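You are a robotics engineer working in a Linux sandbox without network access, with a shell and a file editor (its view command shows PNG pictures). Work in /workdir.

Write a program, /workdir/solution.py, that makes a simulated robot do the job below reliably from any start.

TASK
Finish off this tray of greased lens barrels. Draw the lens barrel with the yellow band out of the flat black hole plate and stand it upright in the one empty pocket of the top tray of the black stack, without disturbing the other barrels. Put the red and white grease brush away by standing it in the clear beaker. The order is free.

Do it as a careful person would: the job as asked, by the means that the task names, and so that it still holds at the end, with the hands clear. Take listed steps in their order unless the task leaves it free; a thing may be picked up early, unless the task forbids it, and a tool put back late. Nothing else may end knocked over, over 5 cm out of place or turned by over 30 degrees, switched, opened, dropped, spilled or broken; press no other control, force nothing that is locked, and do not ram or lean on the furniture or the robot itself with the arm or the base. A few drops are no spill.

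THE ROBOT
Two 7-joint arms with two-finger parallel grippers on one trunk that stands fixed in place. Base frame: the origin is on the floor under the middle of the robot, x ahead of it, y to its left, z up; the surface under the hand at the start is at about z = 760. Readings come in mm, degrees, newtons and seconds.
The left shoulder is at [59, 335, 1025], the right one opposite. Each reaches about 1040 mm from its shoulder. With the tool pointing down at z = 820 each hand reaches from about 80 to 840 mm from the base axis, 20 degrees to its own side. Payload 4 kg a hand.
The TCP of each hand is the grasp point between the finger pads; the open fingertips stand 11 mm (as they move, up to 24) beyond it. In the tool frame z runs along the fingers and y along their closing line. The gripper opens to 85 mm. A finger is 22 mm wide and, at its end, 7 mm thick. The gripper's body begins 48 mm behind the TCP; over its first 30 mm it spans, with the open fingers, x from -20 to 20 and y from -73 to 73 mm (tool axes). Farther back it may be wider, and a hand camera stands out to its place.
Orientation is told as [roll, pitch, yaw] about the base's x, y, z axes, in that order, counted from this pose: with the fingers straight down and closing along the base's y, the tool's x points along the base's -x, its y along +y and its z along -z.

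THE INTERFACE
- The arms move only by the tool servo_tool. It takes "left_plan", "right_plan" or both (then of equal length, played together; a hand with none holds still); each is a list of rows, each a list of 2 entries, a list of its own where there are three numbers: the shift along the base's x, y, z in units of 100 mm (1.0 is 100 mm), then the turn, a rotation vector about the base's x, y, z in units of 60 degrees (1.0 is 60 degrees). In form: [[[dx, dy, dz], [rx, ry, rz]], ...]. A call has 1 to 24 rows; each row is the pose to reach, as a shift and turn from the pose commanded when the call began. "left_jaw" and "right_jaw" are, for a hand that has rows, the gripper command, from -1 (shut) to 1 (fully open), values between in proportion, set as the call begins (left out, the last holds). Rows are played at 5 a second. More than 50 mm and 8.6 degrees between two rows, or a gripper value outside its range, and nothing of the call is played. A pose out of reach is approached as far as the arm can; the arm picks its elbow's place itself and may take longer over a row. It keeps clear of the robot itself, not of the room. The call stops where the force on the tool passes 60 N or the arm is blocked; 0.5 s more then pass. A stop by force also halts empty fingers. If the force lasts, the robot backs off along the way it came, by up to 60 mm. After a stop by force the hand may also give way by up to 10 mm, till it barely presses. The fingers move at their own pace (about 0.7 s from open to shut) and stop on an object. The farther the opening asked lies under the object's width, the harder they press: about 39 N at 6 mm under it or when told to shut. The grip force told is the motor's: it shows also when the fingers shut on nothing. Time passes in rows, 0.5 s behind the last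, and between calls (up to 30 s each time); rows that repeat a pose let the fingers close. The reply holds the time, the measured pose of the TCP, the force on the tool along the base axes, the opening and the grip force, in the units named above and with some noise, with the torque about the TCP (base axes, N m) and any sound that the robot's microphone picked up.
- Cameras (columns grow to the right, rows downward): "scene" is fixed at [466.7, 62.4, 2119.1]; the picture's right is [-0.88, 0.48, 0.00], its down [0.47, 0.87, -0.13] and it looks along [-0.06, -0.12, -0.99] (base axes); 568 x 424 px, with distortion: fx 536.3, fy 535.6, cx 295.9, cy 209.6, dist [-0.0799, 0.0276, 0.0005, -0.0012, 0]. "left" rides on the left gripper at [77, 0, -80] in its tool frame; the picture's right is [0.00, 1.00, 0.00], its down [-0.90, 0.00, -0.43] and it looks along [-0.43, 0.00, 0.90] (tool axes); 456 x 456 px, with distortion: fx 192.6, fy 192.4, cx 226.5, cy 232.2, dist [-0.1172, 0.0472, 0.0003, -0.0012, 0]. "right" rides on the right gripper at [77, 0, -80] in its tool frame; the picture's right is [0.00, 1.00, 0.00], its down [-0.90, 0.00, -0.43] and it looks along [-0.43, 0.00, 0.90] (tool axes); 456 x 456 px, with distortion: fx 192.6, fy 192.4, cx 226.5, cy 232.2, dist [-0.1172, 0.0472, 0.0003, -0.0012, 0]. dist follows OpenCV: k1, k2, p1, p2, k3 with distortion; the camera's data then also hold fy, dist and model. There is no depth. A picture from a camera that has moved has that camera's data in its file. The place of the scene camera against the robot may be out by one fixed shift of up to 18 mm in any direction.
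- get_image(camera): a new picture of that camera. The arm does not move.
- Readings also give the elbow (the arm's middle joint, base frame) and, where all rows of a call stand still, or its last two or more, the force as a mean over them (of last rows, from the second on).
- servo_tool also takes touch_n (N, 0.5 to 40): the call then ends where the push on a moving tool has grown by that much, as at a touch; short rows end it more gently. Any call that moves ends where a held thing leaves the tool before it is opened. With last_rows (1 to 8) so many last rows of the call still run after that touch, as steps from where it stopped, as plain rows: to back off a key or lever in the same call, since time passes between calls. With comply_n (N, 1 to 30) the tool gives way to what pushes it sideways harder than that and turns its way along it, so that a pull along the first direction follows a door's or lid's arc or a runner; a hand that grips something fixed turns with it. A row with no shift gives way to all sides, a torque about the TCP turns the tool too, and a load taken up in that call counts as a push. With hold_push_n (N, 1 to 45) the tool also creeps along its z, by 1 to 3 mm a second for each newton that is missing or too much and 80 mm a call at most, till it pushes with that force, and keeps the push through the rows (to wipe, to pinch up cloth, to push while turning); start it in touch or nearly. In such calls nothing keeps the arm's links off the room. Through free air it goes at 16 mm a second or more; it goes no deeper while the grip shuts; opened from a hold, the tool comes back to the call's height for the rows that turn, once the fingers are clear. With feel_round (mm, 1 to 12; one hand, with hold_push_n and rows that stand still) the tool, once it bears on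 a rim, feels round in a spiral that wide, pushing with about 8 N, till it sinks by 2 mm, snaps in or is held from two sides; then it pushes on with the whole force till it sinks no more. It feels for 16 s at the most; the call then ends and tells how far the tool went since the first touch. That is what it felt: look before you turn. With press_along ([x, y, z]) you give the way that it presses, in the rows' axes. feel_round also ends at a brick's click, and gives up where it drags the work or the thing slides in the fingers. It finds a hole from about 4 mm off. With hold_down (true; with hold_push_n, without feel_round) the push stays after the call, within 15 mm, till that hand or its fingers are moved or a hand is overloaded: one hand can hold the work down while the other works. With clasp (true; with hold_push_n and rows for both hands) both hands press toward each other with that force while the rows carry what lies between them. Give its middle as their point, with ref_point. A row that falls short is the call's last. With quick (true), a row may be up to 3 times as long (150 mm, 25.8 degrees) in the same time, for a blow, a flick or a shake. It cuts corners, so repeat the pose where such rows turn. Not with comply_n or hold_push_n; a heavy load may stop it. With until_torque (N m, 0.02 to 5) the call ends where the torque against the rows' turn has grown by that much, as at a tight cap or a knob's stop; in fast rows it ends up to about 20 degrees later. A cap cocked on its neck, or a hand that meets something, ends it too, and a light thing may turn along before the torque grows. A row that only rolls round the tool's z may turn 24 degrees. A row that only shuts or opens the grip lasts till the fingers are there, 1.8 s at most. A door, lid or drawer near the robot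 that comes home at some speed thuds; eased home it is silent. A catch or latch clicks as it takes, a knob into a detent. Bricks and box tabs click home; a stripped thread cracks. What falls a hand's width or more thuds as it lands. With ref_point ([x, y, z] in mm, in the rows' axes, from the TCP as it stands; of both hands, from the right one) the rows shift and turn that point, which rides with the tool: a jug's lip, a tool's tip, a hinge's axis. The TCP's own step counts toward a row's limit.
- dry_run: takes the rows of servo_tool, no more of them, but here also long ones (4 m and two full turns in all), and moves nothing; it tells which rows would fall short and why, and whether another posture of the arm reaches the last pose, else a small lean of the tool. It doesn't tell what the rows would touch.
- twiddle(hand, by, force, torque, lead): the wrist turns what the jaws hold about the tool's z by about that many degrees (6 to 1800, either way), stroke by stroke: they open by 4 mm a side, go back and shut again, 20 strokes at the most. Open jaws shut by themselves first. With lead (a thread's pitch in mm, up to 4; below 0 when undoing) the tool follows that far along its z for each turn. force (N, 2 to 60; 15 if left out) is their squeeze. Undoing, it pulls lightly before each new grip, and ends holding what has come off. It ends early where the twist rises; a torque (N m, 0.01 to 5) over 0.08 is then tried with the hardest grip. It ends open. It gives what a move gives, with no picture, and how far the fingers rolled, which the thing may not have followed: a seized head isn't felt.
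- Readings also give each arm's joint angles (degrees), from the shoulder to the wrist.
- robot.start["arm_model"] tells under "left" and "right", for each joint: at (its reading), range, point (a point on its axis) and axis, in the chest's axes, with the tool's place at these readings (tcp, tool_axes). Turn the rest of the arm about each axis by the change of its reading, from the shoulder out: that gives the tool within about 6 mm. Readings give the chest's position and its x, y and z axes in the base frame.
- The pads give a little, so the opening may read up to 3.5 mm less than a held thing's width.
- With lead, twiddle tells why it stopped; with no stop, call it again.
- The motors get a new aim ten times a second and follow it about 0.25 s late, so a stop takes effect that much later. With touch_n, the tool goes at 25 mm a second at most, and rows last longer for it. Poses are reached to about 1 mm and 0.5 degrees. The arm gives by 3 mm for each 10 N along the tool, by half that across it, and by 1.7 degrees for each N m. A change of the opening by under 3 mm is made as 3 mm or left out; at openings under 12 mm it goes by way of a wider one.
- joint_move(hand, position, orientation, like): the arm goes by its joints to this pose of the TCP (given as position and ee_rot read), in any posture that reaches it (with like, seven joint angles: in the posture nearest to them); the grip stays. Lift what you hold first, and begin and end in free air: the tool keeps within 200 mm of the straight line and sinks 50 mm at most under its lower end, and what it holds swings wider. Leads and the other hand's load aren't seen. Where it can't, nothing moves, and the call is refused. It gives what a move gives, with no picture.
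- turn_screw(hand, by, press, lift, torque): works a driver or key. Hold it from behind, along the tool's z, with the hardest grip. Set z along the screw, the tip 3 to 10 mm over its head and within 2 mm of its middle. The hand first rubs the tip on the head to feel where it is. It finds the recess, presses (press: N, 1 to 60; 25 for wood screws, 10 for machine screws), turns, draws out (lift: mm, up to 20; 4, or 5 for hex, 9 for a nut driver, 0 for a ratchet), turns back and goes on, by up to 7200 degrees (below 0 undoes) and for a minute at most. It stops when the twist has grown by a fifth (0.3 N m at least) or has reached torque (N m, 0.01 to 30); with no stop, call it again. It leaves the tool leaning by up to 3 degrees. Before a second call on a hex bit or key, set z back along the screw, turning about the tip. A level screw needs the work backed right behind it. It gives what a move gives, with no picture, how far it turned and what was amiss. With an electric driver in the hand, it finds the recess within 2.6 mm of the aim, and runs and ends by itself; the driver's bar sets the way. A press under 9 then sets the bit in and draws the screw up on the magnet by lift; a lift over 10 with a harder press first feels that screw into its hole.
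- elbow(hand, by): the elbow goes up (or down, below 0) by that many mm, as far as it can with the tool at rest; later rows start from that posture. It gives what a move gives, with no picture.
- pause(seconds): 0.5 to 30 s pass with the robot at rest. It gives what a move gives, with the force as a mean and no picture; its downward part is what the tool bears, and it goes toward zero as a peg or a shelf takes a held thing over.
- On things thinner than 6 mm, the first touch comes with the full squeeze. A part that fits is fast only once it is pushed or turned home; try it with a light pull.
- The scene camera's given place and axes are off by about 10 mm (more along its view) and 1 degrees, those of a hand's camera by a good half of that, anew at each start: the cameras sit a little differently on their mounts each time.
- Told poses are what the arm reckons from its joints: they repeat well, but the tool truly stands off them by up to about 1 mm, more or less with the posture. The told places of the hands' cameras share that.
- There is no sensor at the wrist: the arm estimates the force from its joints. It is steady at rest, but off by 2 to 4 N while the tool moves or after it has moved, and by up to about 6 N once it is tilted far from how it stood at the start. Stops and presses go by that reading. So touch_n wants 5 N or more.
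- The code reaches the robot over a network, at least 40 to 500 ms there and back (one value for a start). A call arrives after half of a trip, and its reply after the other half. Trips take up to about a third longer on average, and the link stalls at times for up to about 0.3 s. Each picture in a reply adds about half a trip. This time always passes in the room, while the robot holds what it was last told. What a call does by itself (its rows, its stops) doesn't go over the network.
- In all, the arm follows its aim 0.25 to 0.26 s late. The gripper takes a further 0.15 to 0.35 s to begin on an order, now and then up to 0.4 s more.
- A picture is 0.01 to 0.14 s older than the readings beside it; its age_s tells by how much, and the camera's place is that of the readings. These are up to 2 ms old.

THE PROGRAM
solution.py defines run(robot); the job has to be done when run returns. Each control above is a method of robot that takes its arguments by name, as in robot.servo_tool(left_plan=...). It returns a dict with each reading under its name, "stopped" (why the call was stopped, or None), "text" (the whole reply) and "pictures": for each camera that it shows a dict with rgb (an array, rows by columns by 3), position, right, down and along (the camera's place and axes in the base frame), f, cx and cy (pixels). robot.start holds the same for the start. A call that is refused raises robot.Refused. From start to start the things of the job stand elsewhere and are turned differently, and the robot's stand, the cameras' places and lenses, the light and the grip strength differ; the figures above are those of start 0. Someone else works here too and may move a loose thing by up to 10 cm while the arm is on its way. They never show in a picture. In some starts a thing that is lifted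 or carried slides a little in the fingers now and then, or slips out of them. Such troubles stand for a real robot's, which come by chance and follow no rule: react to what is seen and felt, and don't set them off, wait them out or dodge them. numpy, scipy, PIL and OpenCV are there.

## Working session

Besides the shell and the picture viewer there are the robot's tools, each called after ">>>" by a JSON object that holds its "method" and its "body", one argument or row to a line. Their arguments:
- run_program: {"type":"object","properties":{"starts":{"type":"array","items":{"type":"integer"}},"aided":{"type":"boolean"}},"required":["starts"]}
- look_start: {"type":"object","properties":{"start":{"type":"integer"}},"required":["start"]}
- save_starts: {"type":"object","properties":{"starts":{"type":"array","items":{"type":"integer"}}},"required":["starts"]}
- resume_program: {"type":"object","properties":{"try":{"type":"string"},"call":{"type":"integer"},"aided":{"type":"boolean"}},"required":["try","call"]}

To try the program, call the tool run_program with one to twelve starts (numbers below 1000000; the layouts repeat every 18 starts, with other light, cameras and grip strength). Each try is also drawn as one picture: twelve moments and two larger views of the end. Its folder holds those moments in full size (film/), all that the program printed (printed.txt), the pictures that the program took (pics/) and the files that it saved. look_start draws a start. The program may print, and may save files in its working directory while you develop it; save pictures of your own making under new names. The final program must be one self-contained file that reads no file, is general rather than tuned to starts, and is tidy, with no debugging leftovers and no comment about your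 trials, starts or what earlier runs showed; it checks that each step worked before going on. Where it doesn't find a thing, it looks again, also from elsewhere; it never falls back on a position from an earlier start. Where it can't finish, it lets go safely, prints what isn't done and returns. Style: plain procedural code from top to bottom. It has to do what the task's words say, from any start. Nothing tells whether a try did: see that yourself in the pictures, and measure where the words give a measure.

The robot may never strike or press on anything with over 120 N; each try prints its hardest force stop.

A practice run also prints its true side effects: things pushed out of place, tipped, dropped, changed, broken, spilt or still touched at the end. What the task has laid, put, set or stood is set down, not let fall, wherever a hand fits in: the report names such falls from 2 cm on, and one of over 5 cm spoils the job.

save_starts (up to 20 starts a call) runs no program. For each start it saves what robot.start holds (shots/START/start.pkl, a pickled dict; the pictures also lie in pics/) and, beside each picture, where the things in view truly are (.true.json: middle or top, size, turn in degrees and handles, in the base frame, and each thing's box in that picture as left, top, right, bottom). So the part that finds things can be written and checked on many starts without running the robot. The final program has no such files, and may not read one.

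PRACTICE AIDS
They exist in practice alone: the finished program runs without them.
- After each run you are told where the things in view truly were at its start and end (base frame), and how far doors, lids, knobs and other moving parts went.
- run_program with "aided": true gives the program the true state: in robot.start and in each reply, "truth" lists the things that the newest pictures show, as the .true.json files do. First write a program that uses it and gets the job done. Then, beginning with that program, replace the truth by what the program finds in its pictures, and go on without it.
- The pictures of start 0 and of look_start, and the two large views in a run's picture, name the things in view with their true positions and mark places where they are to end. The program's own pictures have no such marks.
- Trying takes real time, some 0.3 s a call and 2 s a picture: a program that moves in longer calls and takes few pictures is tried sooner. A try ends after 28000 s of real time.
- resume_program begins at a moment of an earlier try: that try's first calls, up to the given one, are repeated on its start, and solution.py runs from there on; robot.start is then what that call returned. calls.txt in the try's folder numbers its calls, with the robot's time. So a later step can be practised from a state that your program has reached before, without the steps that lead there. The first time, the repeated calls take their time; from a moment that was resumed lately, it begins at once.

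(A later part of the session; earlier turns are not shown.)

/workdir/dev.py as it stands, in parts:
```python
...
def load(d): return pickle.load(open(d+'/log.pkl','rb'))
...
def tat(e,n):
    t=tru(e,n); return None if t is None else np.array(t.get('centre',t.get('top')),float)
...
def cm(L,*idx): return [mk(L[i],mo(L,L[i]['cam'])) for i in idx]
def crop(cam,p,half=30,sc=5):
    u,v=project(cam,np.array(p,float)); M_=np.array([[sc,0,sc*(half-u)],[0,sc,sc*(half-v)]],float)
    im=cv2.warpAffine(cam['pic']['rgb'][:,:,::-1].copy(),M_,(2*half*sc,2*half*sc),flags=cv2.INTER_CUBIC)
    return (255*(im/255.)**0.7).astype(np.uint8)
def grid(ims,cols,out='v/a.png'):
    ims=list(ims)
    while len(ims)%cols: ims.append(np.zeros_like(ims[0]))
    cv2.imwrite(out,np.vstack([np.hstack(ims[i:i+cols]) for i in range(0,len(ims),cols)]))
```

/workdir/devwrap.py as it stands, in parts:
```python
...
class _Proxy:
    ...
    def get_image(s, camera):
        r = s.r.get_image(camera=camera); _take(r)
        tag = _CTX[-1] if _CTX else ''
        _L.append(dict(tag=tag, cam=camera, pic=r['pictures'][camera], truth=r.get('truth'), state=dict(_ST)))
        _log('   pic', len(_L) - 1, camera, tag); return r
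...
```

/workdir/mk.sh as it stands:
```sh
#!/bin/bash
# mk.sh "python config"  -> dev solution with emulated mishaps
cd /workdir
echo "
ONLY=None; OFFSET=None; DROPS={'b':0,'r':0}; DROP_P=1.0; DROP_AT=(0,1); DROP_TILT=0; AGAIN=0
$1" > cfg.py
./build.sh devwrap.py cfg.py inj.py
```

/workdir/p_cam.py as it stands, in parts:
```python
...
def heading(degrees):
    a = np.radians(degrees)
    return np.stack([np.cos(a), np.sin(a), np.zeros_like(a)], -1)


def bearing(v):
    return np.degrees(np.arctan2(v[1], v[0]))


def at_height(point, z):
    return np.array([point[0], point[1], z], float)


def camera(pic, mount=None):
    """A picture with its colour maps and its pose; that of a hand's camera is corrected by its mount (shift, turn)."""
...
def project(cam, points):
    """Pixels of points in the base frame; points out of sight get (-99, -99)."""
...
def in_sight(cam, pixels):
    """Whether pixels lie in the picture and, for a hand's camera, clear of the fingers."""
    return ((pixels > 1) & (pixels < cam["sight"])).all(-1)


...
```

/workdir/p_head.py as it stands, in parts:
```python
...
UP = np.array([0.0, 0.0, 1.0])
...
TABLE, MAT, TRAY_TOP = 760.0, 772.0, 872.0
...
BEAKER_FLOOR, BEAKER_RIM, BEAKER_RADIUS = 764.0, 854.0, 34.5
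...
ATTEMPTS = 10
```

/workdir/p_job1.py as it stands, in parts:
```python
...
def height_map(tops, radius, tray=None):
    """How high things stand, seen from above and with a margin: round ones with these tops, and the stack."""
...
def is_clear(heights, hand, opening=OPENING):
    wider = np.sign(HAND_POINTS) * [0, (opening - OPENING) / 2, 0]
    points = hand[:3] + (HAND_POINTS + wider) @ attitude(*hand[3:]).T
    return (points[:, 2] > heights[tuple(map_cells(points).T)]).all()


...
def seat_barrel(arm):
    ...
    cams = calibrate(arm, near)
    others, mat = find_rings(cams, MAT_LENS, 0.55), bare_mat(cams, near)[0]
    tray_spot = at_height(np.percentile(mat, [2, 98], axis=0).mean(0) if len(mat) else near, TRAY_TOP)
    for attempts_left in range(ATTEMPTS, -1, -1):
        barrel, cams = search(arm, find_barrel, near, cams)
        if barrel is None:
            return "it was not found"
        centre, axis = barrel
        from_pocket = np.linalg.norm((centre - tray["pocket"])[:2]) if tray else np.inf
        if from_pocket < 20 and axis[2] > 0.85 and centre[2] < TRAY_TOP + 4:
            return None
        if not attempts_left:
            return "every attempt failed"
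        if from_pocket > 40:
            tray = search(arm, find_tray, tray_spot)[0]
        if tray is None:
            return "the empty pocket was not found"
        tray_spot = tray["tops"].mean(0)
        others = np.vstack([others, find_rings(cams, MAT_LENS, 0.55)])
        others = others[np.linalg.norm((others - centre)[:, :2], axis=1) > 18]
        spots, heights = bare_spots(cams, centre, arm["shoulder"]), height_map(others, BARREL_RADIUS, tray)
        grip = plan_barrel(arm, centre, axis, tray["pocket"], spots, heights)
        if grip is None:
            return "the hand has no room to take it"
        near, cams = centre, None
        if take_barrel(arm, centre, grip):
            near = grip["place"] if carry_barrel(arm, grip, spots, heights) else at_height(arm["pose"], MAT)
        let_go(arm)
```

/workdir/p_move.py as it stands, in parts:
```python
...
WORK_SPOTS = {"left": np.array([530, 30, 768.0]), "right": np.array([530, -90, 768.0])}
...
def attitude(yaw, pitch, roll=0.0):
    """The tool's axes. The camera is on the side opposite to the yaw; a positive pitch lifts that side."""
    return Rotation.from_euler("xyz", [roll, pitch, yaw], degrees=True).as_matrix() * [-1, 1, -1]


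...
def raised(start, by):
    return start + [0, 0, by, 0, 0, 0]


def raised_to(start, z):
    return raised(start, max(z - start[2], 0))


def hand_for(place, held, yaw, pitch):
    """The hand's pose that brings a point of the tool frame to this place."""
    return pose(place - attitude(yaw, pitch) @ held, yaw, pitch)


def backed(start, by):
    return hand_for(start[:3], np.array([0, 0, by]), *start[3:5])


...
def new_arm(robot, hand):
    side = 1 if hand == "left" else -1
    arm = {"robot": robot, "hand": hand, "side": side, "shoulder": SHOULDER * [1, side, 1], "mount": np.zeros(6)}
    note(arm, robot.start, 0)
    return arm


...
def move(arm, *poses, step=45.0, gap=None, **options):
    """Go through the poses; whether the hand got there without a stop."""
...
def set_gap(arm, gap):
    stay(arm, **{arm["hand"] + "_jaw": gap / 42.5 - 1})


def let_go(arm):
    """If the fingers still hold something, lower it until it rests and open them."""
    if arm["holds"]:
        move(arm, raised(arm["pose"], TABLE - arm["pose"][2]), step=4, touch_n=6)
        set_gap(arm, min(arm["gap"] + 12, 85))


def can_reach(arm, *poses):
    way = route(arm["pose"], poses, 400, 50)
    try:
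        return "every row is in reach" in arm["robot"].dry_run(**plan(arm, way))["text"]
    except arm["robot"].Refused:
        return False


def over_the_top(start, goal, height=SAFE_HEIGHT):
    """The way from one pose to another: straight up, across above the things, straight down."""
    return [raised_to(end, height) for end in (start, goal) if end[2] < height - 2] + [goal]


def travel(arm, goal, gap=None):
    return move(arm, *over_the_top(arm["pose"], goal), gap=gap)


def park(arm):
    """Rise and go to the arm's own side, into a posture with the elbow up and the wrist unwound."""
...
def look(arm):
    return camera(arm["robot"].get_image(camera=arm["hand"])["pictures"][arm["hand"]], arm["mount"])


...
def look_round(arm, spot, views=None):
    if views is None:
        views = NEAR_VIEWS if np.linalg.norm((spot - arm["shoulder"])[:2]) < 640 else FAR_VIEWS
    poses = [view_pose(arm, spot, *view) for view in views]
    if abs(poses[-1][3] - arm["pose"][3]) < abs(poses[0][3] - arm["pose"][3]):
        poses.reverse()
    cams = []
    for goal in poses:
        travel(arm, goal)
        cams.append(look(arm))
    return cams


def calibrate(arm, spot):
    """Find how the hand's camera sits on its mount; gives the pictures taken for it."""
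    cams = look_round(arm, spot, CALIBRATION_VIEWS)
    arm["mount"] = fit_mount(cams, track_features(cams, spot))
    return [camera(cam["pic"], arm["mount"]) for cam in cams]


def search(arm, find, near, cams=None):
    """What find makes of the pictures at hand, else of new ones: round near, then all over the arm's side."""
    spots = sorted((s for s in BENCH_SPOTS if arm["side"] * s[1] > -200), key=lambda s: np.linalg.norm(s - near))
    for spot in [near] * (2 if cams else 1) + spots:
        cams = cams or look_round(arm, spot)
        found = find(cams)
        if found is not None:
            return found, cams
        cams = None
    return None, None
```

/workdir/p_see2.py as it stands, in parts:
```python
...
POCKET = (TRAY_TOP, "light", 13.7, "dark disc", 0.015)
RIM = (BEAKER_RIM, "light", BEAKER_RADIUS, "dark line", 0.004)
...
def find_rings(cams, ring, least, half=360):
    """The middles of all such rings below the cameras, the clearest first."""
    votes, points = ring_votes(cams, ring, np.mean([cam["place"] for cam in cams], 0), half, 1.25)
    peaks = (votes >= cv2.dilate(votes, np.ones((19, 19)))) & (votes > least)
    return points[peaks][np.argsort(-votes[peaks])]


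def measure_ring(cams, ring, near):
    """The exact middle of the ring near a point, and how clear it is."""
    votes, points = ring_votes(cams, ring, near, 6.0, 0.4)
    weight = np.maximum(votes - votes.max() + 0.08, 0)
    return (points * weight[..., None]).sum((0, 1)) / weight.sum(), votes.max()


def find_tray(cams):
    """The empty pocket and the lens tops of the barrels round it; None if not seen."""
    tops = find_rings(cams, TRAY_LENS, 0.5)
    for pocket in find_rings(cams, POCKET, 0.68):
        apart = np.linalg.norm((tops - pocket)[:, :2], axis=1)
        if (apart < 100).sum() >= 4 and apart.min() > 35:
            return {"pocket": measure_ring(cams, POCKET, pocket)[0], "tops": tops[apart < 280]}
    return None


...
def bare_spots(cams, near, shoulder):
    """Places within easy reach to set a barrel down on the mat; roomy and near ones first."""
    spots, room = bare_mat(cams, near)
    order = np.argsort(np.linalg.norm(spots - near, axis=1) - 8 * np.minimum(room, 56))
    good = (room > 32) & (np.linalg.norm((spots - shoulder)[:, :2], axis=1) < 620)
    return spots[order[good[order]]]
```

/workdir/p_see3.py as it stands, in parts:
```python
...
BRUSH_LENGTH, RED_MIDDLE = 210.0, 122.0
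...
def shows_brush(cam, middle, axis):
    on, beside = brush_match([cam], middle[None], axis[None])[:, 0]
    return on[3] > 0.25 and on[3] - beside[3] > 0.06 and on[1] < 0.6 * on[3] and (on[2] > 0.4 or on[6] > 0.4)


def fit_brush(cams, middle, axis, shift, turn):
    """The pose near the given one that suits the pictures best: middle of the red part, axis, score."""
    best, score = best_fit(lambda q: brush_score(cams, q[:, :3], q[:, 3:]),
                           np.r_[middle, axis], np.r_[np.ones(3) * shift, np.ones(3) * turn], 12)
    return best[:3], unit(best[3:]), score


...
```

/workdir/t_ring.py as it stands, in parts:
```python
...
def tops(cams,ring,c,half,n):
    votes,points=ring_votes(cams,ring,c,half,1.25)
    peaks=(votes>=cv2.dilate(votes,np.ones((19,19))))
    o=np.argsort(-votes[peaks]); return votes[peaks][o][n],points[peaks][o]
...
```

```bash
cd /workdir && cat > p_job2.py <<'EOF'
# ---------------------------------------------------------------- The brush

BRUSH_OPEN, BRUSH_FREE, BRUSH_SLOPE = 20.0, 40.0, 64.0

# Ways to hold the brush, the plainest first. End: the tip that it will stand on (1 the handle's, -1 the bristles').
# Along: how far from that tip it is held. Facing: the camera is toward its other end (1) or toward that tip (-1).
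# Tilt: how far the fingers point to the camera's side, which gives more reach.
BRUSH_STYLES = [{"end": end, "along": along, "facing": facing, "tilt": tilt}
                for facing, holds in [(1, [(122, 0), (145, 0), (122, 15), (175, 0)]), (-1, [(175, 22), (175, 40)])]
                for end in (1, -1) for along, tilt in holds]


def brush_foot(brush, end):
    """That tip of the brush, and the way from it to the other one."""
    middle, axis = brush
    return middle + axis * (BRUSH_LENGTH * (end < 0) - RED_MIDDLE), axis * end


def stands_in(beaker, brush):
    foot, way = brush_foot(brush, 1 if brush[1][2] > 0 else -1)
    return way[2] > 0.7 and foot[2] < BEAKER_FLOOR + 15 and apart(foot, beaker) < BEAKER_RADIUS + 3


def in_tool_frame(hand, brush):
    axes = attitude(*hand[3:])
    return (brush[0] - hand[:3]) @ axes, brush[1] @ axes


def brush_hand(brush, style, depth):
    """The hand's pose across the brush, with the brush this far ahead of the grasp point."""
    foot, way = brush_foot(brush, style["end"])
    ahead = style["facing"] * way
    yaw, pitch = (bearing(ahead) + 140) % 360 - 320, np.degrees(np.arcsin(ahead[2])) + style["tilt"]
    return hand_for(foot + style["along"] * way, np.array([0, 0, depth]), yaw, pitch)


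def brush_on_foot(arm, place, held, style):
    """The hand's pose that has the brush's foot at this place and its other end leaning away from the arm."""
    foot, way = brush_foot(held, style["end"])
    facing = style["facing"]
    rise = np.degrees(np.arctan2(-way[2], facing * way[0]))
    pitch = np.clip(facing * (BRUSH_SLOPE - rise), -50, 80)
    return hand_for(place, foot, bearing(place - arm["shoulder"]) - 90 - 80 * facing, pitch)


def way_into(arm, beaker, held, style):
    """The hand's poses with the brush's foot over the beaker's rim, inside it, and on the near side of its floor."""
    floor = at_height(beaker, BEAKER_FLOOR) - 22 * heading(bearing(beaker - arm["shoulder"]))
    return [brush_on_foot(arm, place, held, style) for place in (beaker + 22 * UP, beaker - 5 * UP, floor)]


def way_toward(arm, start, hover, style):
    """The way to carry the brush: up, in to where the wrist turns freely, and on to where the beaker comes in sight."""
    lifted = raised(start, 120)
    inner = raised_to(lifted, hover[2])
    inner[:3] -= heading(bearing(start[:3] - arm["shoulder"])) * max(apart(start, arm["shoulder"]) - 540, 0)
    halfway = (inner + hover) / 2
    halfway[3] = hover[3] + 20 * style["facing"]
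    return [lifted, inner, halfway]


def free_styles(arm, brush, beaker):
    """The ways to hold the brush that keep the hand clear of the beaker and are in reach all the way into it."""
    heights = height_map([beaker], BEAKER_RADIUS + 2)
    for style in BRUSH_STYLES:
        way_in = [brush_hand(brush, style, depth) for depth in (150, 105, 60, 18)]
        hover, _, seat = way_into(arm, beaker, in_tool_frame(way_in[-1], brush), style)
        way = [*over_the_top(arm["pose"], way_in[0]), way_in[-1], *way_toward(arm, way_in[-1], hover, style), hover, seat]
        if all(is_clear(heights, hand) for hand in way_in) and can_reach(arm, *way):
            yield style


def take_brush(arm, brush, style):
    """Look at the brush from close by and close the fingers on it; where it is in the tool frame, or None."""
    for depth in (150, 60):
        hand = brush_hand(brush, style, depth)
        if not (travel(arm, hand, gap=BRUSH_OPEN) if depth > 100 else move(arm, hand)):
            return None
        cam = look(arm)
        if in_sight(cam, project(cam, brush[0])):
            seen = fit_brush([cam], *brush, np.array([2, 2, 0]), np.array([0.02, 0.02, 0]))[:2]
            if not shows_brush(cam, *seen) or apart(seen[0], brush[0]) > 8:
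                return None
            brush = seen
    deepest = brush_hand(brush, style, 14)
    move(arm, brush_hand(brush, style, 52), deepest, step=3, touch_n=6)
    if np.linalg.norm((arm["pose"] - deepest)[:3]) > 12 + style["tilt"] / 6:
        return None
    move(arm, raised(arm["pose"], 0.6))
    set_gap(arm, 0)
    return in_tool_frame(arm["pose"], brush) if arm["holds"] and arm["gap"] < 13 else None


def lower_brush(arm, beaker, held, style):
    """Bring the brush over the beaker, set its foot on the floor by touch and let go; whether that worked."""
    hover, inside, seat = way_into(arm, beaker, held, style)
    if move(arm, hover, inside, (inside + seat) / 2, raised(seat, 12)):
        move(arm, raised(seat, -6), step=3, touch_n=5)
    if not arm["holds"] or np.linalg.norm((arm["pose"] - seat)[:3]) > 10:
        return False
    set_gap(arm, BRUSH_FREE)
    move(arm, backed(arm["pose"], 80))
    return True


def carry_brush(arm, beaker, held, style):
    """Stand the held brush in the beaker if that is still in its place, or else take it back; whether it is put in."""
    start, hover = arm["pose"], way_into(arm, beaker, held, style)[0]
    way = way_toward(arm, start, hover, style)
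    if move(arm, *way) and arm["holds"]:
        cam = look(arm)
        gone = in_sight(cam, project(cam, beaker)) and measure_ring([cam], RIM, beaker)[1] < 0.35
        if not gone and lower_brush(arm, beaker, held, style):
            return True
    if arm["holds"]:
        move(arm, raised_to(arm["pose"], hover[2]), way[1], way[0], raised(start, 15))
    return False


def stand_brush(arm):
    """Get the brush into the beaker; gives what went wrong, or None."""
    near, last_seen, misses = WORK_SPOTS["right"], np.zeros(3), 0
    rims = find_rings([camera(arm["robot"].get_image(camera="scene")["pictures"]["scene"])], RIM, 0.4, 700)
    beaker = rims[0] if len(rims) else near
    cams = calibrate(arm, near)
    for attempts_left in range(ATTEMPTS, -1, -1):
        brush, cams = search(arm, find_brush, near, cams)
        if brush is None:
            return "it was not found"
        beaker = search(arm, find_beaker, beaker, cams if abs(brush[1][2]) > 0.7 else None)[0]
        if beaker is None:
            return "the beaker was not found"
        if stands_in(beaker, brush):
            return None
        if not attempts_left:
            return "every attempt failed"
        misses = misses + 1 if apart(brush[0], last_seen) < 20 else 0
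        park(arm)
        styles = list(islice(free_styles(arm, brush, beaker), misses // 2 + 1))
        if not styles:
            return "it lies where the hand can't take it"
        near, last_seen, cams = brush[0], brush[0], None
        held = take_brush(arm, brush, styles[-1])
        if held is not None:
            near = beaker + 30 * UP if carry_brush(arm, beaker, held, styles[-1]) else at_height(arm["pose"], TABLE)
        let_go(arm)
        park(arm)


# ---------------------------------------------------------------- The job

def run(robot):
    left, right = new_arm(robot, "left"), new_arm(robot, "right")
    park(right)
    park(left)
    for task, arm, undone in [(seat_barrel, left, "the barrel with the yellow band is not in the tray"),
                              (stand_brush, right, "the brush is not in the beaker")]:
        try:
            trouble = task(arm)
        except robot.Refused as refusal:
            trouble = f"the robot refused a call ({refusal})"
            let_go(arm)
        if trouble:
            print(f"Not done: {undone}; {trouble}.")
        park(arm)
EOF
python3 - <<'EOF'
s=open('/workdir/p_cam.py').read()
s=s.replace('''def at_height(point, z):''','''def apart(points, other):
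    """How far points are from another one, seen from above."""
    return np.linalg.norm(points[..., :2] - other[:2], axis=-1)


def at_height(point, z):''')
open('/workdir/p_cam.py','w').write(s)
def rep(f,*pairs):
    s=open('/workdir/'+f).read()
    for a,b in pairs:
        assert a in s,a
        s=s.replace(a,b)
    open('/workdir/'+f,'w').write(s)
rep('p_job1.py',('np.linalg.norm((centre - tray["pocket"])[:2])','apart(centre, tray["pocket"])'),('np.linalg.norm((others - centre)[:, :2], axis=1)','apart(others, centre)'))
rep('p_move.py',('np.linalg.norm((spot - arm["shoulder"])[:2])','apart(spot, arm["shoulder"])'),('np.linalg.norm(s - near)','apart(s, near)'))
rep('p_see2.py',('''        apart = np.linalg.norm((tops - pocket)[:, :2], axis=1)
        if (apart < 100).sum() >= 4 and apart.min() > 35:
            return {"pocket": measure_ring(cams, POCKET, pocket)[0], "tops": tops[apart < 280]}''','''        away = apart(tops, pocket)
        if (away < 100).sum() >= 4 and away.min() > 35:
            return {"pocket": measure_ring(cams, POCKET, pocket)[0], "tops": tops[away < 280]}'''),('np.linalg.norm(spots - near, axis=1)','apart(spots, near)'),('np.linalg.norm((spots - shoulder)[:, :2], axis=1)','apart(spots, shoulder)'))
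EOF
./mk.sh "ONLY='brush'; DROPS={'b':0,'r':1}; DROP_AT=(0.5,1)"
```

```text
(no output)
```

>>> {"method": "run_program", "body": {
  "starts": [14,15,7,9,12,4],
  "aided": true
}}

```text
start 14: the program ran to its end; ended at 145 s after 79 calls; force stops 0; side effects: none; picture: runs/025_start14/film.png
truly, at the start (base frame, mm): sample lens barrel middle [434.0, 94.0, 790.0], turned -90.0 degrees; front right pocket top [438.0, 217.0, 854.0], turned -77.0 degrees; grease brush middle [384.0, -161.0, 764.0], turned 65.0 degrees; beaker top [751.0, -130.0, 764.0], turned -52.0 degrees; lens barrel middle [428.0, 261.0, 872.0], turned -90.0 degrees; lens barrel middle [483.0, 228.0, 872.0], turned -90.0 degrees; lens barrel middle [473.0, 272.0, 872.0], turned -90.0 degrees; lens barrel middle [418.0, 305.0, 872.0], turned -90.0 degrees; lens barrel middle [463.0, 315.0, 872.0], turned -90.0 degrees; lens barrel middle [528.0, 238.0, 872.0], turned -90.0 degrees; lens barrel middle [408.0, 349.0, 872.0], turned -90.0 degrees; lens barrel middle [518.0, 282.0, 872.0], turned -90.0 degrees; lens barrel middle [453.0, 359.0, 872.0], turned -90.0 degrees; lens barrel middle [508.0, 326.0, 872.0], turned -90.0 degrees; top blister tray middle [512.0, 303.0, 862.0], turned -77.0 degrees; greased lens barrel middle [572.0, 248.0, 872.0], turned -137.0 degrees
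truly, at the end (base frame, mm): sample lens barrel middle [434.0, 94.0, 790.0], turned -90.0 degrees; front right pocket top [438.0, 217.0, 854.0], turned -77.0 degrees; grease brush middle [773.0, -114.0, 855.0], turned 27.0 degrees; beaker top [751.0, -130.0, 764.0], turned -52.0 degrees; lens barrel middle [453.0, 359.0, 872.0], turned -90.0 degrees; lens barrel middle [498.0, 370.0, 872.0], turned -90.0 degrees; lens barrel middle [408.0, 349.0, 872.0], turned -90.0 degrees; lens barrel middle [463.0, 315.0, 872.0], turned -90.0 degrees; lens barrel middle [508.0, 326.0, 872.0], turned -90.0 degrees; greased lens barrel middle [542.0, 380.0, 872.0], turned -136.0 degrees; lens barrel middle [418.0, 305.0, 872.0], turned -90.0 degrees; greased lens barrel middle [552.0, 336.0, 872.0], turned -128.0 degrees; lens barrel middle [473.0, 272.0, 872.0], turned -90.0 degrees; top blister tray middle [512.0, 303.0, 862.0], turned -77.0 degrees; lens barrel middle [518.0, 282.0, 872.0], turned -90.0 degrees; greased lens barrel middle [587.0, 390.0, 872.0], turned 154.0 degrees
truly, parts that move: bench scale tare button slides from 0 (shut) to 2 (open) mm: -0 at the start, -0 to -0 on the way, -0 at the end
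56 brush [ 392. -147.  764.] 65 0 [1, 122, 1, 0] [-0.  0. 21.]
61 drop at [ 587. -132.  995.] -> [ 631. -110.  765.] 42.0 2
61 ['carry_brush'] emulated: the held thing left the tool
108 brush [645. -99. 765.] 42 -2 [1, 122, 1, 0] [-0. -0. 20.]
t 145 pics 27 takes 0/2 pokes 0

start 15: the program ran to its end; ended at 146 s after 79 calls; force stops 0; side effects: none; picture: runs/025_start15/film.png
truly, at the start (base frame, mm): sample lens barrel middle [484.0, 44.0, 790.0], turned -90.0 degrees; front right pocket top [488.0, 167.0, 854.0], turned -77.0 degrees; grease brush middle [434.0, -211.0, 764.0], turned 65.0 degrees; beaker top [750.0, -170.0, 764.0], turned -90.0 degrees; lens barrel middle [478.0, 211.0, 872.0], turned -90.0 degrees; lens barrel middle [468.0, 255.0, 872.0], turned -90.0 degrees; lens barrel middle [523.0, 222.0, 872.0], turned -90.0 degrees; lens barrel middle [533.0, 178.0, 872.0], turned -90.0 degrees; lens barrel middle [458.0, 299.0, 872.0], turned -90.0 degrees; lens barrel middle [513.0, 266.0, 872.0], turned -90.0 degrees; lens barrel middle [503.0, 309.0, 872.0], turned -90.0 degrees; lens barrel middle [568.0, 232.0, 872.0], turned -90.0 degrees; lens barrel middle [578.0, 188.0, 872.0], turned -90.0 degrees; lens barrel middle [558.0, 276.0, 872.0], turned -90.0 degrees; top blister tray middle [562.0, 254.0, 862.0], turned -77.0 degrees; lens barrel middle [548.0, 320.0, 872.0], turned -90.0 degrees
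truly, at the end (base frame, mm): sample lens barrel middle [484.0, 44.0, 790.0], turned -90.0 degrees; front right pocket top [488.0, 167.0, 854.0], turned -77.0 degrees; grease brush middle [773.0, -157.0, 854.0], turned 25.0 degrees; beaker top [750.0, -170.0, 764.0], turned -90.0 degrees; lens barrel middle [458.0, 299.0, 872.0], turned -90.0 degrees; lens barrel middle [503.0, 309.0, 872.0], turned -90.0 degrees; lens barrel middle [548.0, 320.0, 872.0], turned -90.0 degrees; lens barrel middle [468.0, 255.0, 872.0], turned -90.0 degrees; lens barrel middle [513.0, 266.0, 872.0], turned -90.0 degrees; greased lens barrel middle [592.0, 330.0, 872.0], turned -136.0 degrees; lens barrel middle [558.0, 276.0, 872.0], turned -90.0 degrees; greased lens barrel middle [602.0, 286.0, 872.0], turned -128.0 degrees; lens barrel middle [478.0, 211.0, 872.0], turned -90.0 degrees; lens barrel middle [523.0, 222.0, 872.0], turned -90.0 degrees; greased lens barrel middle [637.0, 340.0, 872.0], turned 155.0 degrees; top blister tray middle [562.0, 254.0, 862.0], turned -77.0 degrees
57 brush [ 440. -196.  765.] 65 0 [1, 122, 1, 0] [-1. -0. 20.]
62 drop at [ 612. -177.  996.] -> [ 649. -193.  766.] 39.0 46
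62 ['carry_brush'] emulated: the held thing left the tool
110 brush [ 662. -182.  766.] 39 -3 [1, 122, 1, 0] [-1. -1. 19.]
t 146 pics 27 takes 0/2 pokes 0

start 7: the program ran to its end; ended at 145 s after 79 calls; force stops 0; side effects: none; picture: runs/025_start7/film.png
truly, at the start (base frame, mm): sample lens barrel middle [534.0, 94.0, 790.0], turned -90.0 degrees; front right pocket top [538.0, 217.0, 854.0], turned -77.0 degrees; grease brush middle [484.0, -161.0, 764.0], turned 65.0 degrees; beaker top [873.0, -122.0, 764.0], turned -147.0 degrees; lens barrel middle [528.0, 261.0, 872.0], turned -90.0 degrees; lens barrel middle [518.0, 305.0, 872.0], turned -90.0 degrees; lens barrel middle [583.0, 228.0, 872.0], turned -90.0 degrees; lens barrel middle [573.0, 272.0, 872.0], turned -90.0 degrees; lens barrel middle [508.0, 349.0, 872.0], turned -90.0 degrees; lens barrel middle [563.0, 315.0, 872.0], turned -90.0 degrees; lens barrel middle [484.0, 128.0, 790.0], turned -150.0 degrees; lens barrel middle [628.0, 238.0, 872.0], turned -90.0 degrees; lens barrel middle [618.0, 282.0, 872.0], turned -90.0 degrees; lens barrel middle [553.0, 359.0, 872.0], turned -90.0 degrees; top blister tray middle [612.0, 303.0, 862.0], turned -77.0 degrees; lens barrel middle [608.0, 326.0, 872.0], turned -90.0 degrees
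truly, at the end (base frame, mm): sample lens barrel middle [534.0, 94.0, 790.0], turned -90.0 degrees; front right pocket top [538.0, 217.0, 854.0], turned -77.0 degrees; grease brush middle [897.0, -107.0, 853.0], turned 25.0 degrees; beaker top [873.0, -122.0, 764.0], turned -147.0 degrees; lens barrel middle [508.0, 349.0, 872.0], turned -90.0 degrees; lens barrel middle [553.0, 359.0, 872.0], turned -90.0 degrees; lens barrel middle [518.0, 305.0, 872.0], turned -90.0 degrees; lens barrel middle [563.0, 315.0, 872.0], turned -90.0 degrees; lens barrel middle [598.0, 370.0, 872.0], turned -90.0 degrees; lens barrel middle [528.0, 261.0, 872.0], turned -90.0 degrees; lens barrel middle [608.0, 326.0, 872.0], turned -90.0 degrees; lens barrel middle [573.0, 272.0, 872.0], turned -90.0 degrees; clear tray cover middle [519.0, -559.0, 858.0], turned -100.0 degrees; greased lens barrel middle [642.0, 380.0, 872.0], turned -136.0 degrees; clear tray cover middle [519.0, -559.0, 850.0], turned -100.0 degrees; top blister tray middle [612.0, 303.0, 862.0], turned -77.0 degrees
truly, parts that move: bench scale tare button slides from 0 (shut) to 2 (open) mm: -0 at the start, -0 to -0 on the way, -0 at the end
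56 brush [ 491. -146.  765.] 65 -0 [1, 122, 1, 0] [-0.  0. 20.]
60 drop at [ 657. -131.  996.] -> [ 628. -135.  789.] 56.0 1
60 ['carry_brush'] emulated: the held thing left the tool
77 ['stand_brush'] right short
108 brush [ 638. -120.  790.] 56 0 [1, 122, 1, 0] [-1. -0. 20.]
t 145 pics 27 takes 0/2 pokes 0

start 9: the program ran to its end; ended at 160 s after 79 calls; force stops 0; side effects: none; picture: runs/025_start9/film.png
truly, at the start (base frame, mm): sample lens barrel middle [484.0, -6.0, 790.0], turned -90.0 degrees; front right pocket top [488.0, 117.0, 854.0], turned -77.0 degrees; grease brush middle [434.0, -261.0, 764.0], turned 65.0 degrees; beaker top [750.0, -220.0, 764.0], turned -90.0 degrees; lens barrel middle [533.0, 128.0, 872.0], turned -90.0 degrees; lens barrel middle [478.0, 161.0, 872.0], turned -90.0 degrees; lens barrel middle [523.0, 172.0, 872.0], turned -90.0 degrees; lens barrel middle [468.0, 205.0, 872.0], turned -90.0 degrees; lens barrel middle [578.0, 138.0, 872.0], turned -90.0 degrees; lens barrel middle [513.0, 215.0, 872.0], turned -90.0 degrees; lens barrel middle [568.0, 182.0, 872.0], turned -90.0 degrees; lens barrel middle [458.0, 249.0, 872.0], turned -90.0 degrees; greased lens barrel middle [622.0, 148.0, 872.0], turned -137.0 degrees; top blister tray middle [562.0, 203.0, 862.0], turned -77.0 degrees; lens barrel middle [558.0, 226.0, 872.0], turned -90.0 degrees; black mesh dust cover middle [462.0, -421.0, 794.0], its own corners [[397.0, -378.0, 762.0], [358.0, -476.0, 763.0], [556.0, -520.0, 765.0], [554.0, -328.0, 762.0]], 65% lying open
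truly, at the end (base frame, mm): sample lens barrel middle [484.0, -6.0, 790.0], turned -90.0 degrees; front right pocket top [488.0, 117.0, 854.0], turned -77.0 degrees; grease brush middle [774.0, -207.0, 855.0], turned 18.0 degrees; beaker top [750.0, -220.0, 764.0], turned -90.0 degrees; lens barrel middle [503.0, 259.0, 872.0], turned -90.0 degrees; lens barrel middle [458.0, 249.0, 872.0], turned -90.0 degrees; lens barrel middle [548.0, 270.0, 872.0], turned -90.0 degrees; greased lens barrel middle [592.0, 280.0, 872.0], turned -136.0 degrees; lens barrel middle [513.0, 215.0, 872.0], turned -90.0 degrees; lens barrel middle [468.0, 205.0, 872.0], turned -90.0 degrees; lens barrel middle [558.0, 226.0, 872.0], turned -90.0 degrees; black mesh dust cover middle [461.0, -422.0, 793.0], its own corners [[397.0, -378.0, 762.0], [359.0, -484.0, 762.0], [556.0, -520.0, 765.0], [555.0, -329.0, 762.0]], 66% lying open; greased lens barrel middle [637.0, 290.0, 872.0], turned 154.0 degrees; greased lens barrel middle [602.0, 236.0, 872.0], turned -128.0 degrees; top blister tray middle [562.0, 203.0, 862.0], turned -77.0 degrees; lens barrel middle [523.0, 172.0, 872.0], turned -90.0 degrees
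truly, parts that move: loupe case lid turns from 0 (shut) to 100 (open) degrees: -0 at the start, -0 to -0 on the way, -0 at the end
63 brush [ 441. -248.  765.] 65 0 [1, 122, 1, 0] [-0. -1. 21.]
70 drop at [ 612. -228.  995.] -> [ 622. -239.  769.] 51.0 87
70 ['carry_brush'] emulated: the held thing left the tool
120 brush [ 633. -226.  771.] 52 0 [1, 122, 1, 0] [-0. -0. 15.]
t 160 pics 27 takes 0/2 pokes 0

start 12: the program ran to its end; ended at 175 s after 95 calls; force stops 0; side effects: none; picture: runs/025_start12/film.png
truly, at the start (base frame, mm): sample lens barrel middle [534.0, 44.0, 790.0], turned -90.0 degrees; front right pocket top [538.0, 167.0, 854.0], turned -77.0 degrees; grease brush middle [484.0, -211.0, 764.0], turned 65.0 degrees; beaker top [858.0, -118.0, 764.0], turned -77.0 degrees; lens barrel middle [528.0, 211.0, 872.0], turned -90.0 degrees; lens barrel middle [583.0, 178.0, 872.0], turned -90.0 degrees; lens barrel middle [518.0, 255.0, 872.0], turned -90.0 degrees; lens barrel middle [573.0, 222.0, 872.0], turned -90.0 degrees; folded white wipe middle [457.0, -141.0, 765.0], its own corners [[461.0, -79.0, 761.0], [454.0, -79.0, 762.0], [450.0, -81.0, 763.0], [461.0, -83.0, 764.0]], 28% lying open; lens barrel middle [563.0, 265.0, 872.0], turned -90.0 degrees; lens barrel middle [508.0, 299.0, 872.0], turned -90.0 degrees; lens barrel middle [628.0, 188.0, 872.0], turned -90.0 degrees; lens barrel middle [618.0, 232.0, 872.0], turned -90.0 degrees; lens barrel middle [553.0, 309.0, 872.0], turned -90.0 degrees; lens barrel middle [608.0, 276.0, 872.0], turned -90.0 degrees; top blister tray middle [612.0, 253.0, 862.0], turned -77.0 degrees
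truly, at the end (base frame, mm): sample lens barrel middle [534.0, 44.0, 790.0], turned -90.0 degrees; front right pocket top [538.0, 167.0, 854.0], turned -77.0 degrees; grease brush middle [848.0, -117.0, 859.0], turned 25.0 degrees; beaker top [858.0, -118.0, 764.0], turned -78.0 degrees; lens barrel middle [508.0, 299.0, 872.0], turned -90.0 degrees; lens barrel middle [553.0, 309.0, 872.0], turned -90.0 degrees; lens barrel middle [518.0, 255.0, 872.0], turned -90.0 degrees; lens barrel middle [598.0, 320.0, 872.0], turned -90.0 degrees; lens barrel middle [563.0, 265.0, 872.0], turned -90.0 degrees; lens barrel middle [608.0, 276.0, 872.0], turned -90.0 degrees; lens barrel middle [528.0, 211.0, 872.0], turned -90.0 degrees; greased lens barrel middle [642.0, 330.0, 872.0], turned -136.0 degrees; lens barrel middle [573.0, 222.0, 872.0], turned -90.0 degrees; black mesh dust cover middle [512.0, -371.0, 793.0], its own corners [[447.0, -328.0, 762.0], [408.0, -426.0, 763.0], [606.0, -470.0, 766.0], [604.0, -278.0, 762.0]], 65% lying open; clear tray cover middle [519.0, -609.0, 858.0], turned -100.0 degrees; top blister tray middle [612.0, 253.0, 862.0], turned -77.0 degrees
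70 brush [ 490. -195.  765.] 65 0 [1, 122, 1, 0] [ 0. -0. 20.]
75 drop at [ 690. -149.  995.] -> [ 697. -187.  767.] 41.0 90
75 ['carry_brush'] emulated: the held thing left the tool
124 brush [ 707. -174.  768.] -140 3 [-1, 122, 1, 15] [-33.   0.  12.]
Not done: the brush is not in the beaker; it lies where the hand can't take it.
t 172 pics 29 takes 0/2 pokes 0

start 4: the program ran to its end; ended at 156 s after 79 calls; force stops 0; side effects: none; picture: runs/025_start4/film.png
truly, at the start (base frame, mm): sample lens barrel middle [534.0, 44.0, 790.0], turned -90.0 degrees; front right pocket top [538.0, 167.0, 854.0], turned -77.0 degrees; grease brush middle [484.0, -211.0, 764.0], turned 65.0 degrees; beaker top [801.0, -131.0, 764.0], turned 103.0 degrees; lens barrel middle [528.0, 211.0, 872.0], turned -90.0 degrees; lens barrel middle [518.0, 255.0, 872.0], turned -90.0 degrees; lens barrel middle [583.0, 178.0, 872.0], turned -90.0 degrees; lens barrel middle [573.0, 222.0, 872.0], turned -90.0 degrees; lens barrel middle [508.0, 299.0, 872.0], turned -90.0 degrees; lens barrel middle [563.0, 265.0, 872.0], turned -90.0 degrees; lens barrel middle [628.0, 188.0, 872.0], turned -90.0 degrees; lens barrel middle [553.0, 309.0, 872.0], turned -90.0 degrees; lens barrel middle [618.0, 232.0, 872.0], turned -90.0 degrees; lens barrel middle [484.0, 78.0, 790.0], turned -150.0 degrees; lens barrel middle [608.0, 276.0, 872.0], turned -90.0 degrees; top blister tray middle [612.0, 253.0, 862.0], turned -77.0 degrees
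truly, at the end (base frame, mm): sample lens barrel middle [534.0, 44.0, 790.0], turned -90.0 degrees; front right pocket top [538.0, 167.0, 854.0], turned -77.0 degrees; grease brush middle [824.0, -118.0, 855.0], turned 26.0 degrees; beaker top [801.0, -131.0, 764.0], turned 103.0 degrees; lens barrel middle [508.0, 299.0, 872.0], turned -90.0 degrees; lens barrel middle [553.0, 309.0, 872.0], turned -90.0 degrees; lens barrel middle [518.0, 255.0, 872.0], turned -90.0 degrees; lens barrel middle [598.0, 320.0, 872.0], turned -90.0 degrees; lens barrel middle [563.0, 265.0, 872.0], turned -90.0 degrees; lens barrel middle [608.0, 276.0, 872.0], turned -90.0 degrees; lens barrel middle [528.0, 211.0, 872.0], turned -90.0 degrees; greased lens barrel middle [642.0, 330.0, 872.0], turned -136.0 degrees; lens barrel middle [573.0, 222.0, 872.0], turned -90.0 degrees; black mesh dust cover middle [512.0, -371.0, 794.0], its own corners [[447.0, -328.0, 762.0], [408.0, -426.0, 763.0], [606.0, -470.0, 765.0], [604.0, -278.0, 762.0]], 65% lying open; clear tray cover middle [519.0, -609.0, 858.0], turned -100.0 degrees; top blister tray middle [612.0, 253.0, 862.0], turned -77.0 degrees
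62 brush [ 491. -197.  766.] 65 0 [1, 122, 1, 0] [-1. -0. 19.]
67 drop at [ 663. -157.  996.] -> [ 604. -176.  789.] 52.0 1
67 ['carry_brush'] emulated: the held thing left the tool
84 ['stand_brush'] right short
118 brush [ 613. -163.  791.] 52 0 [1, 122, 1, 0] [-1. -0. 19.]
t 156 pics 27 takes 0/2 pokes 0
```

```bash
cd /workdir && awk '/DROP/{c++} c>=1' runs/025_start12/log.txt | grep -v "find_rings" | cut -c1-190 | head -70; cat > t_x.py <<'EOF'
from dev import *
L=load('runs/025_start12')
ims=[]
for i in [14,15,16,20,21,22,23,24]:
    e=L[i]; cam=cm(L,i)[0]; ims.append(crop(cam,tat(e,'grease brush'),90,2))
grid(ims,4)
EOF
python3 t_x.py
```

```text
  69.5    DROP 8 10
  75.2    r 11 [ 690.5 -149.1  994.8] [   0.    31.9 -134.6] gap 0.0 19.2 F [-0.3  0.   2.1] [  3  33  -6  79 -23  44  51] emulated: the held thing left the tool 
  75.2  = carry_brush  False cpu 0.02
  75.2 > let_go
  75.2  = let_go  None cpu 0.00
  76.7    r 3 [ 690.  -149.2 1040.2] [   0.1   32.  -134.6] gap 0.0 18.8 F [ 0.1 -1.4  2. ] [  4  31  -5  74 -21  50  48]  
  82.3   J r [ 450.2 -399.4 1100.1] [  0.1  -0.1 -50.3] [-15  12  -6  84   1  85 139] 
  85.5    r 11 [ 635.4 -275.1  979.5] [  -0.1   38.  -113.2] gap 0.0 19.2 F [-2.3 -0.5  3.7] [-16  35  -4  84 -41  61 100]  
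  85.5    pic 14 right stand_brush
  88.8    r 8 [ 596.9 -176.5  980.2] [   0.3   26.3 -163.6] gap 0.0 18.6 F [ 0.6 -0.2  3.5] [ 44  24  39 101 -29  37  26]  
  88.8    pic 15 right stand_brush
  92.0    r 8 [577.  -72.9 980. ] [ -0.1  37.9 146.2] gap 0.0 18.6 F [-1.2 -2.5  2.5] [ 84  54  79  86 -27  55 -47]  
  92.0    pic 16 right stand_brush
  92.0  = find_brush  [[707.47, -174.26, 768.02], [-0.77, -0.64, 0.05]] cpu 0.68
  95.3    r 5 [ 744.7  -39.3 1004.9] [  0.1  37.8 145.8] gap 0.0 18.8 F [-0.7 -1.4  2.6] [ 54  64  72  38 -30  76 -53]  
  95.3    pic 17 right stand_brush
  98.4    r 8 [ 763.1 -141.8 1011.9] [   0.1   26.1 -164.8] gap 0.0 18.5 F [-0.4  0.1  3.6] [ 32  45  40  58 -36  60  19]  
  98.4    pic 18 right stand_brush
 101.7    r 8 [ 799.8 -240.8 1004.5] [  -0.2   37.9 -114.8] gap 0.0 18.2 F [-1.8 -0.4  0.7] [ -3  57  15  35 -50  82  80]  
 101.7    pic 19 right stand_brush
 101.7  = measure_ring (854.0, 'light') [[857.0, -116.1, 854.0], 0.75] cpu 0.03
 101.7  = find_beaker  [857.0, -116.1, 854.0] cpu 0.23
 103.8    r 2 [ 800.2 -241.1 1040.3] [  -0.2   37.9 -114.9] gap 0.0 19.1 F [-1.3  0.   2.6] [ -4  57  14  28 -49  86  75]  
 108.1   J r [ 449.6 -400.  1100.3] [  0.1   0.1 -50.2] [-12  11  -2  84   0  85 140] 
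 108.1    dry right hand would fall short: row 2, 3, 4, 5, 6 (row 2: joint 7 at its end (1 is at the shoulder); short by 48.0 mm and 12.0 degrees; another posture of the arm 
 108.1    dry right hand would fall short: row 2, 3, 4, 5, 6 (row 2: joint 7 at its end (1 is at the shoulder); short by 35.0 mm and 10.0 degrees; another posture of the arm 
 108.1    dry right hand would fall short: row 2, 3, 4, 5, 6, 7, 8, 9 (row 2: joint 6, 7 at its end (1 is at the shoulder); short by 129.0 mm and 29.0 degrees; another postur
 108.1    dry right hand would fall short: row 2, 3, 4, 5, 8, 9 (row 2: joint 6, 7 at its end (1 is at the shoulder); short by 18.0 mm and 5.0 degrees; another posture of the
 108.1    dry right hand would fall short: row 2, 3 (row 2: joint 4 at its end (1 is at the shoulder); short by 42.0 mm and 9.0 degrees; another posture of the arm reaches th
 108.1 > take_brush
 114.7    r 15 [ 710.5 -171.9  912.4] [  -0.1   11.8 -139.9] gap 20.0 0.1 F [ 0.1 -1.8  2.7] [ 15  48   9  59 -14  64  36]  
 114.7    pic 20 right take_brush
 114.7  = fit_brush [[707.13, -175.98, 768.02], [-0.75, -0.66, 0.05], 0.3]
 114.7  = shows_brush True
 116.8    r 3 [ 723.5 -162.5  824.9] [   0.1   11.8 -138.8] gap 20.0 0.1 F [-0.3 -0.1  1.6] [ 15  55   8  61 -15  55  38]  
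 116.8    pic 21 right take_brush
 121.6    r 17 [ 729.4 -155.9  786.4] [   0.1   11.8 -138.9] gap 20.0 0.0 F [ 1.3 -0.2  3.8] [ 15  59   7  60 -15  52  38] stopped in row 16 (right hand): the force on the tool changed by as
 121.6       T grease brush [697.0, -188.0, 767.0] 41.0 73
 122.9    r 2 [ 729.2 -155.9  786.5] [   0.1   11.8 -138.9] gap 20.0 0.1 F [ 1.1 -0.1  3.1] [ 15  59   7  60 -15  52  38]  
 124.5    r 1 [ 729.2 -155.8  786.6] [   0.1   11.8 -138.4] gap 8.4 23.0 F [-0.3  0.5  2.1] [ 15  59   7  60 -15  52  38]  
 124.5       T grease brush [696.0, -186.0, 768.0] 41.0 91
 124.5  = take_brush  [[-33.07, 0.42, 12.07], [-0.97, -0.01, -0.26]] cpu 0.12
 124.5 > carry_brush
 128.0    r 13 [ 733.2 -149.2  990.5] [   0.    45.4 -134.8] gap 8.4 22.9 F [-0.2 -0.2  3. ] [ -6  37 -15  84 -41  31  73]  
 128.0       T grease brush [716.0, -167.0, 947.0] 45.0 90
 128.0    pic 22 right carry_brush
 128.0  = measure_ring (854.0, 'light') [[856.99, -116.3, 854.0], 0.84] cpu 0.01
 128.0 > lower_brush
 131.8    r 9 [ 866.3 -107.8  889.7] [  -1.2   79.1 -155.6] gap 8.4 22.3 F [0.9 0.  4.7] [-24  96 -82  84  -2 -34  90]  
 131.8       T grease brush [846.0, -118.0, 867.0] 25.0 91
 133.5    r 7 [ 866.3 -107.1  886. ] [  -1.1   79.1 -155.5] gap 8.4 23.2 F [-1.2 -1.1  6.1] [-24  96 -81  84  -1 -34  90] stopped in row 4 (right hand): the force on the tool changed by as m
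 135.2    r 1 [ 866.5 -107.2  886.1] [  -1.2   79.1 -155.6] gap 40.4 0.0 F [-0.8 -1.   5.4] [-24  96 -82  84  -1 -34  90]  
 135.2       T grease brush [846.0, -117.0, 866.0] 25.0 89
 136.7    r 3 [ 794.3 -140.4  901.5] [   1.2   79.  -154.6] gap 40.4 0.1 F [0.4 1.2 1.3] [-32  94 -81 101  -1 -46  90]  
 136.7       T grease brush [848.0, -117.0, 859.0] 25.0 90
 136.7  = lower_brush  True cpu 0.02
 136.7  = carry_brush  True cpu 0.06
 136.7 > let_go
 136.7  = let_go  None cpu 0.00
 138.7    r 5 [ 794.6 -139.9 1040. ] [   1.1   79.  -154.7] gap 40.4 0.1 F [-0.1  0.   1.5] [-32  76 -85 101 -21 -43  91]  
 146.2   J r [ 449.6 -400.1 1100.3] [  0.2   0.  -50.1] [-16  12  -7  84   1  85 139] 
 149.5    r 11 [ 800.8 -239.9 1035.1] [  -0.1   37.9 -114.5] gap 40.4 0.1 F [-0.7 -1.2  2.1] [ -8  58  -5  27 -32  83  72]  
 149.5    pic 23 right stand_brush
 152.7    r 8 [ 762.6 -141.8 1040.6] [   0.1   26.3 -164.9] gap 40.4 0.2 F [-1.4 -2.3  1.8] [ 24  42  22  54 -18  61  10]  
 152.7    pic 24 right stand_brush
 155.9    r 8 [ 744.6  -38.7 1035.1] [ -0.2  38.  145.6] gap 40.4 0.0 F [ 1.1 -1.1  1.6] [ 48  58  48  33  -8  78 -60]  
 155.9    pic 25 right stand_brush
 155.9  = find_brush  [[863.52, -107.11, 857.85], [0.9, 0.43, -0.01]] cpu 0.77
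 158.7    r 2 [ 744.9  -38.6 1004.6] [  0.1  37.7 145.3] gap 40.4 0.1 F [0.  0.9 2.1] [ 50  59  48  37  -7  74 -61]  
 158.7    pic 26 right stand_brush
```

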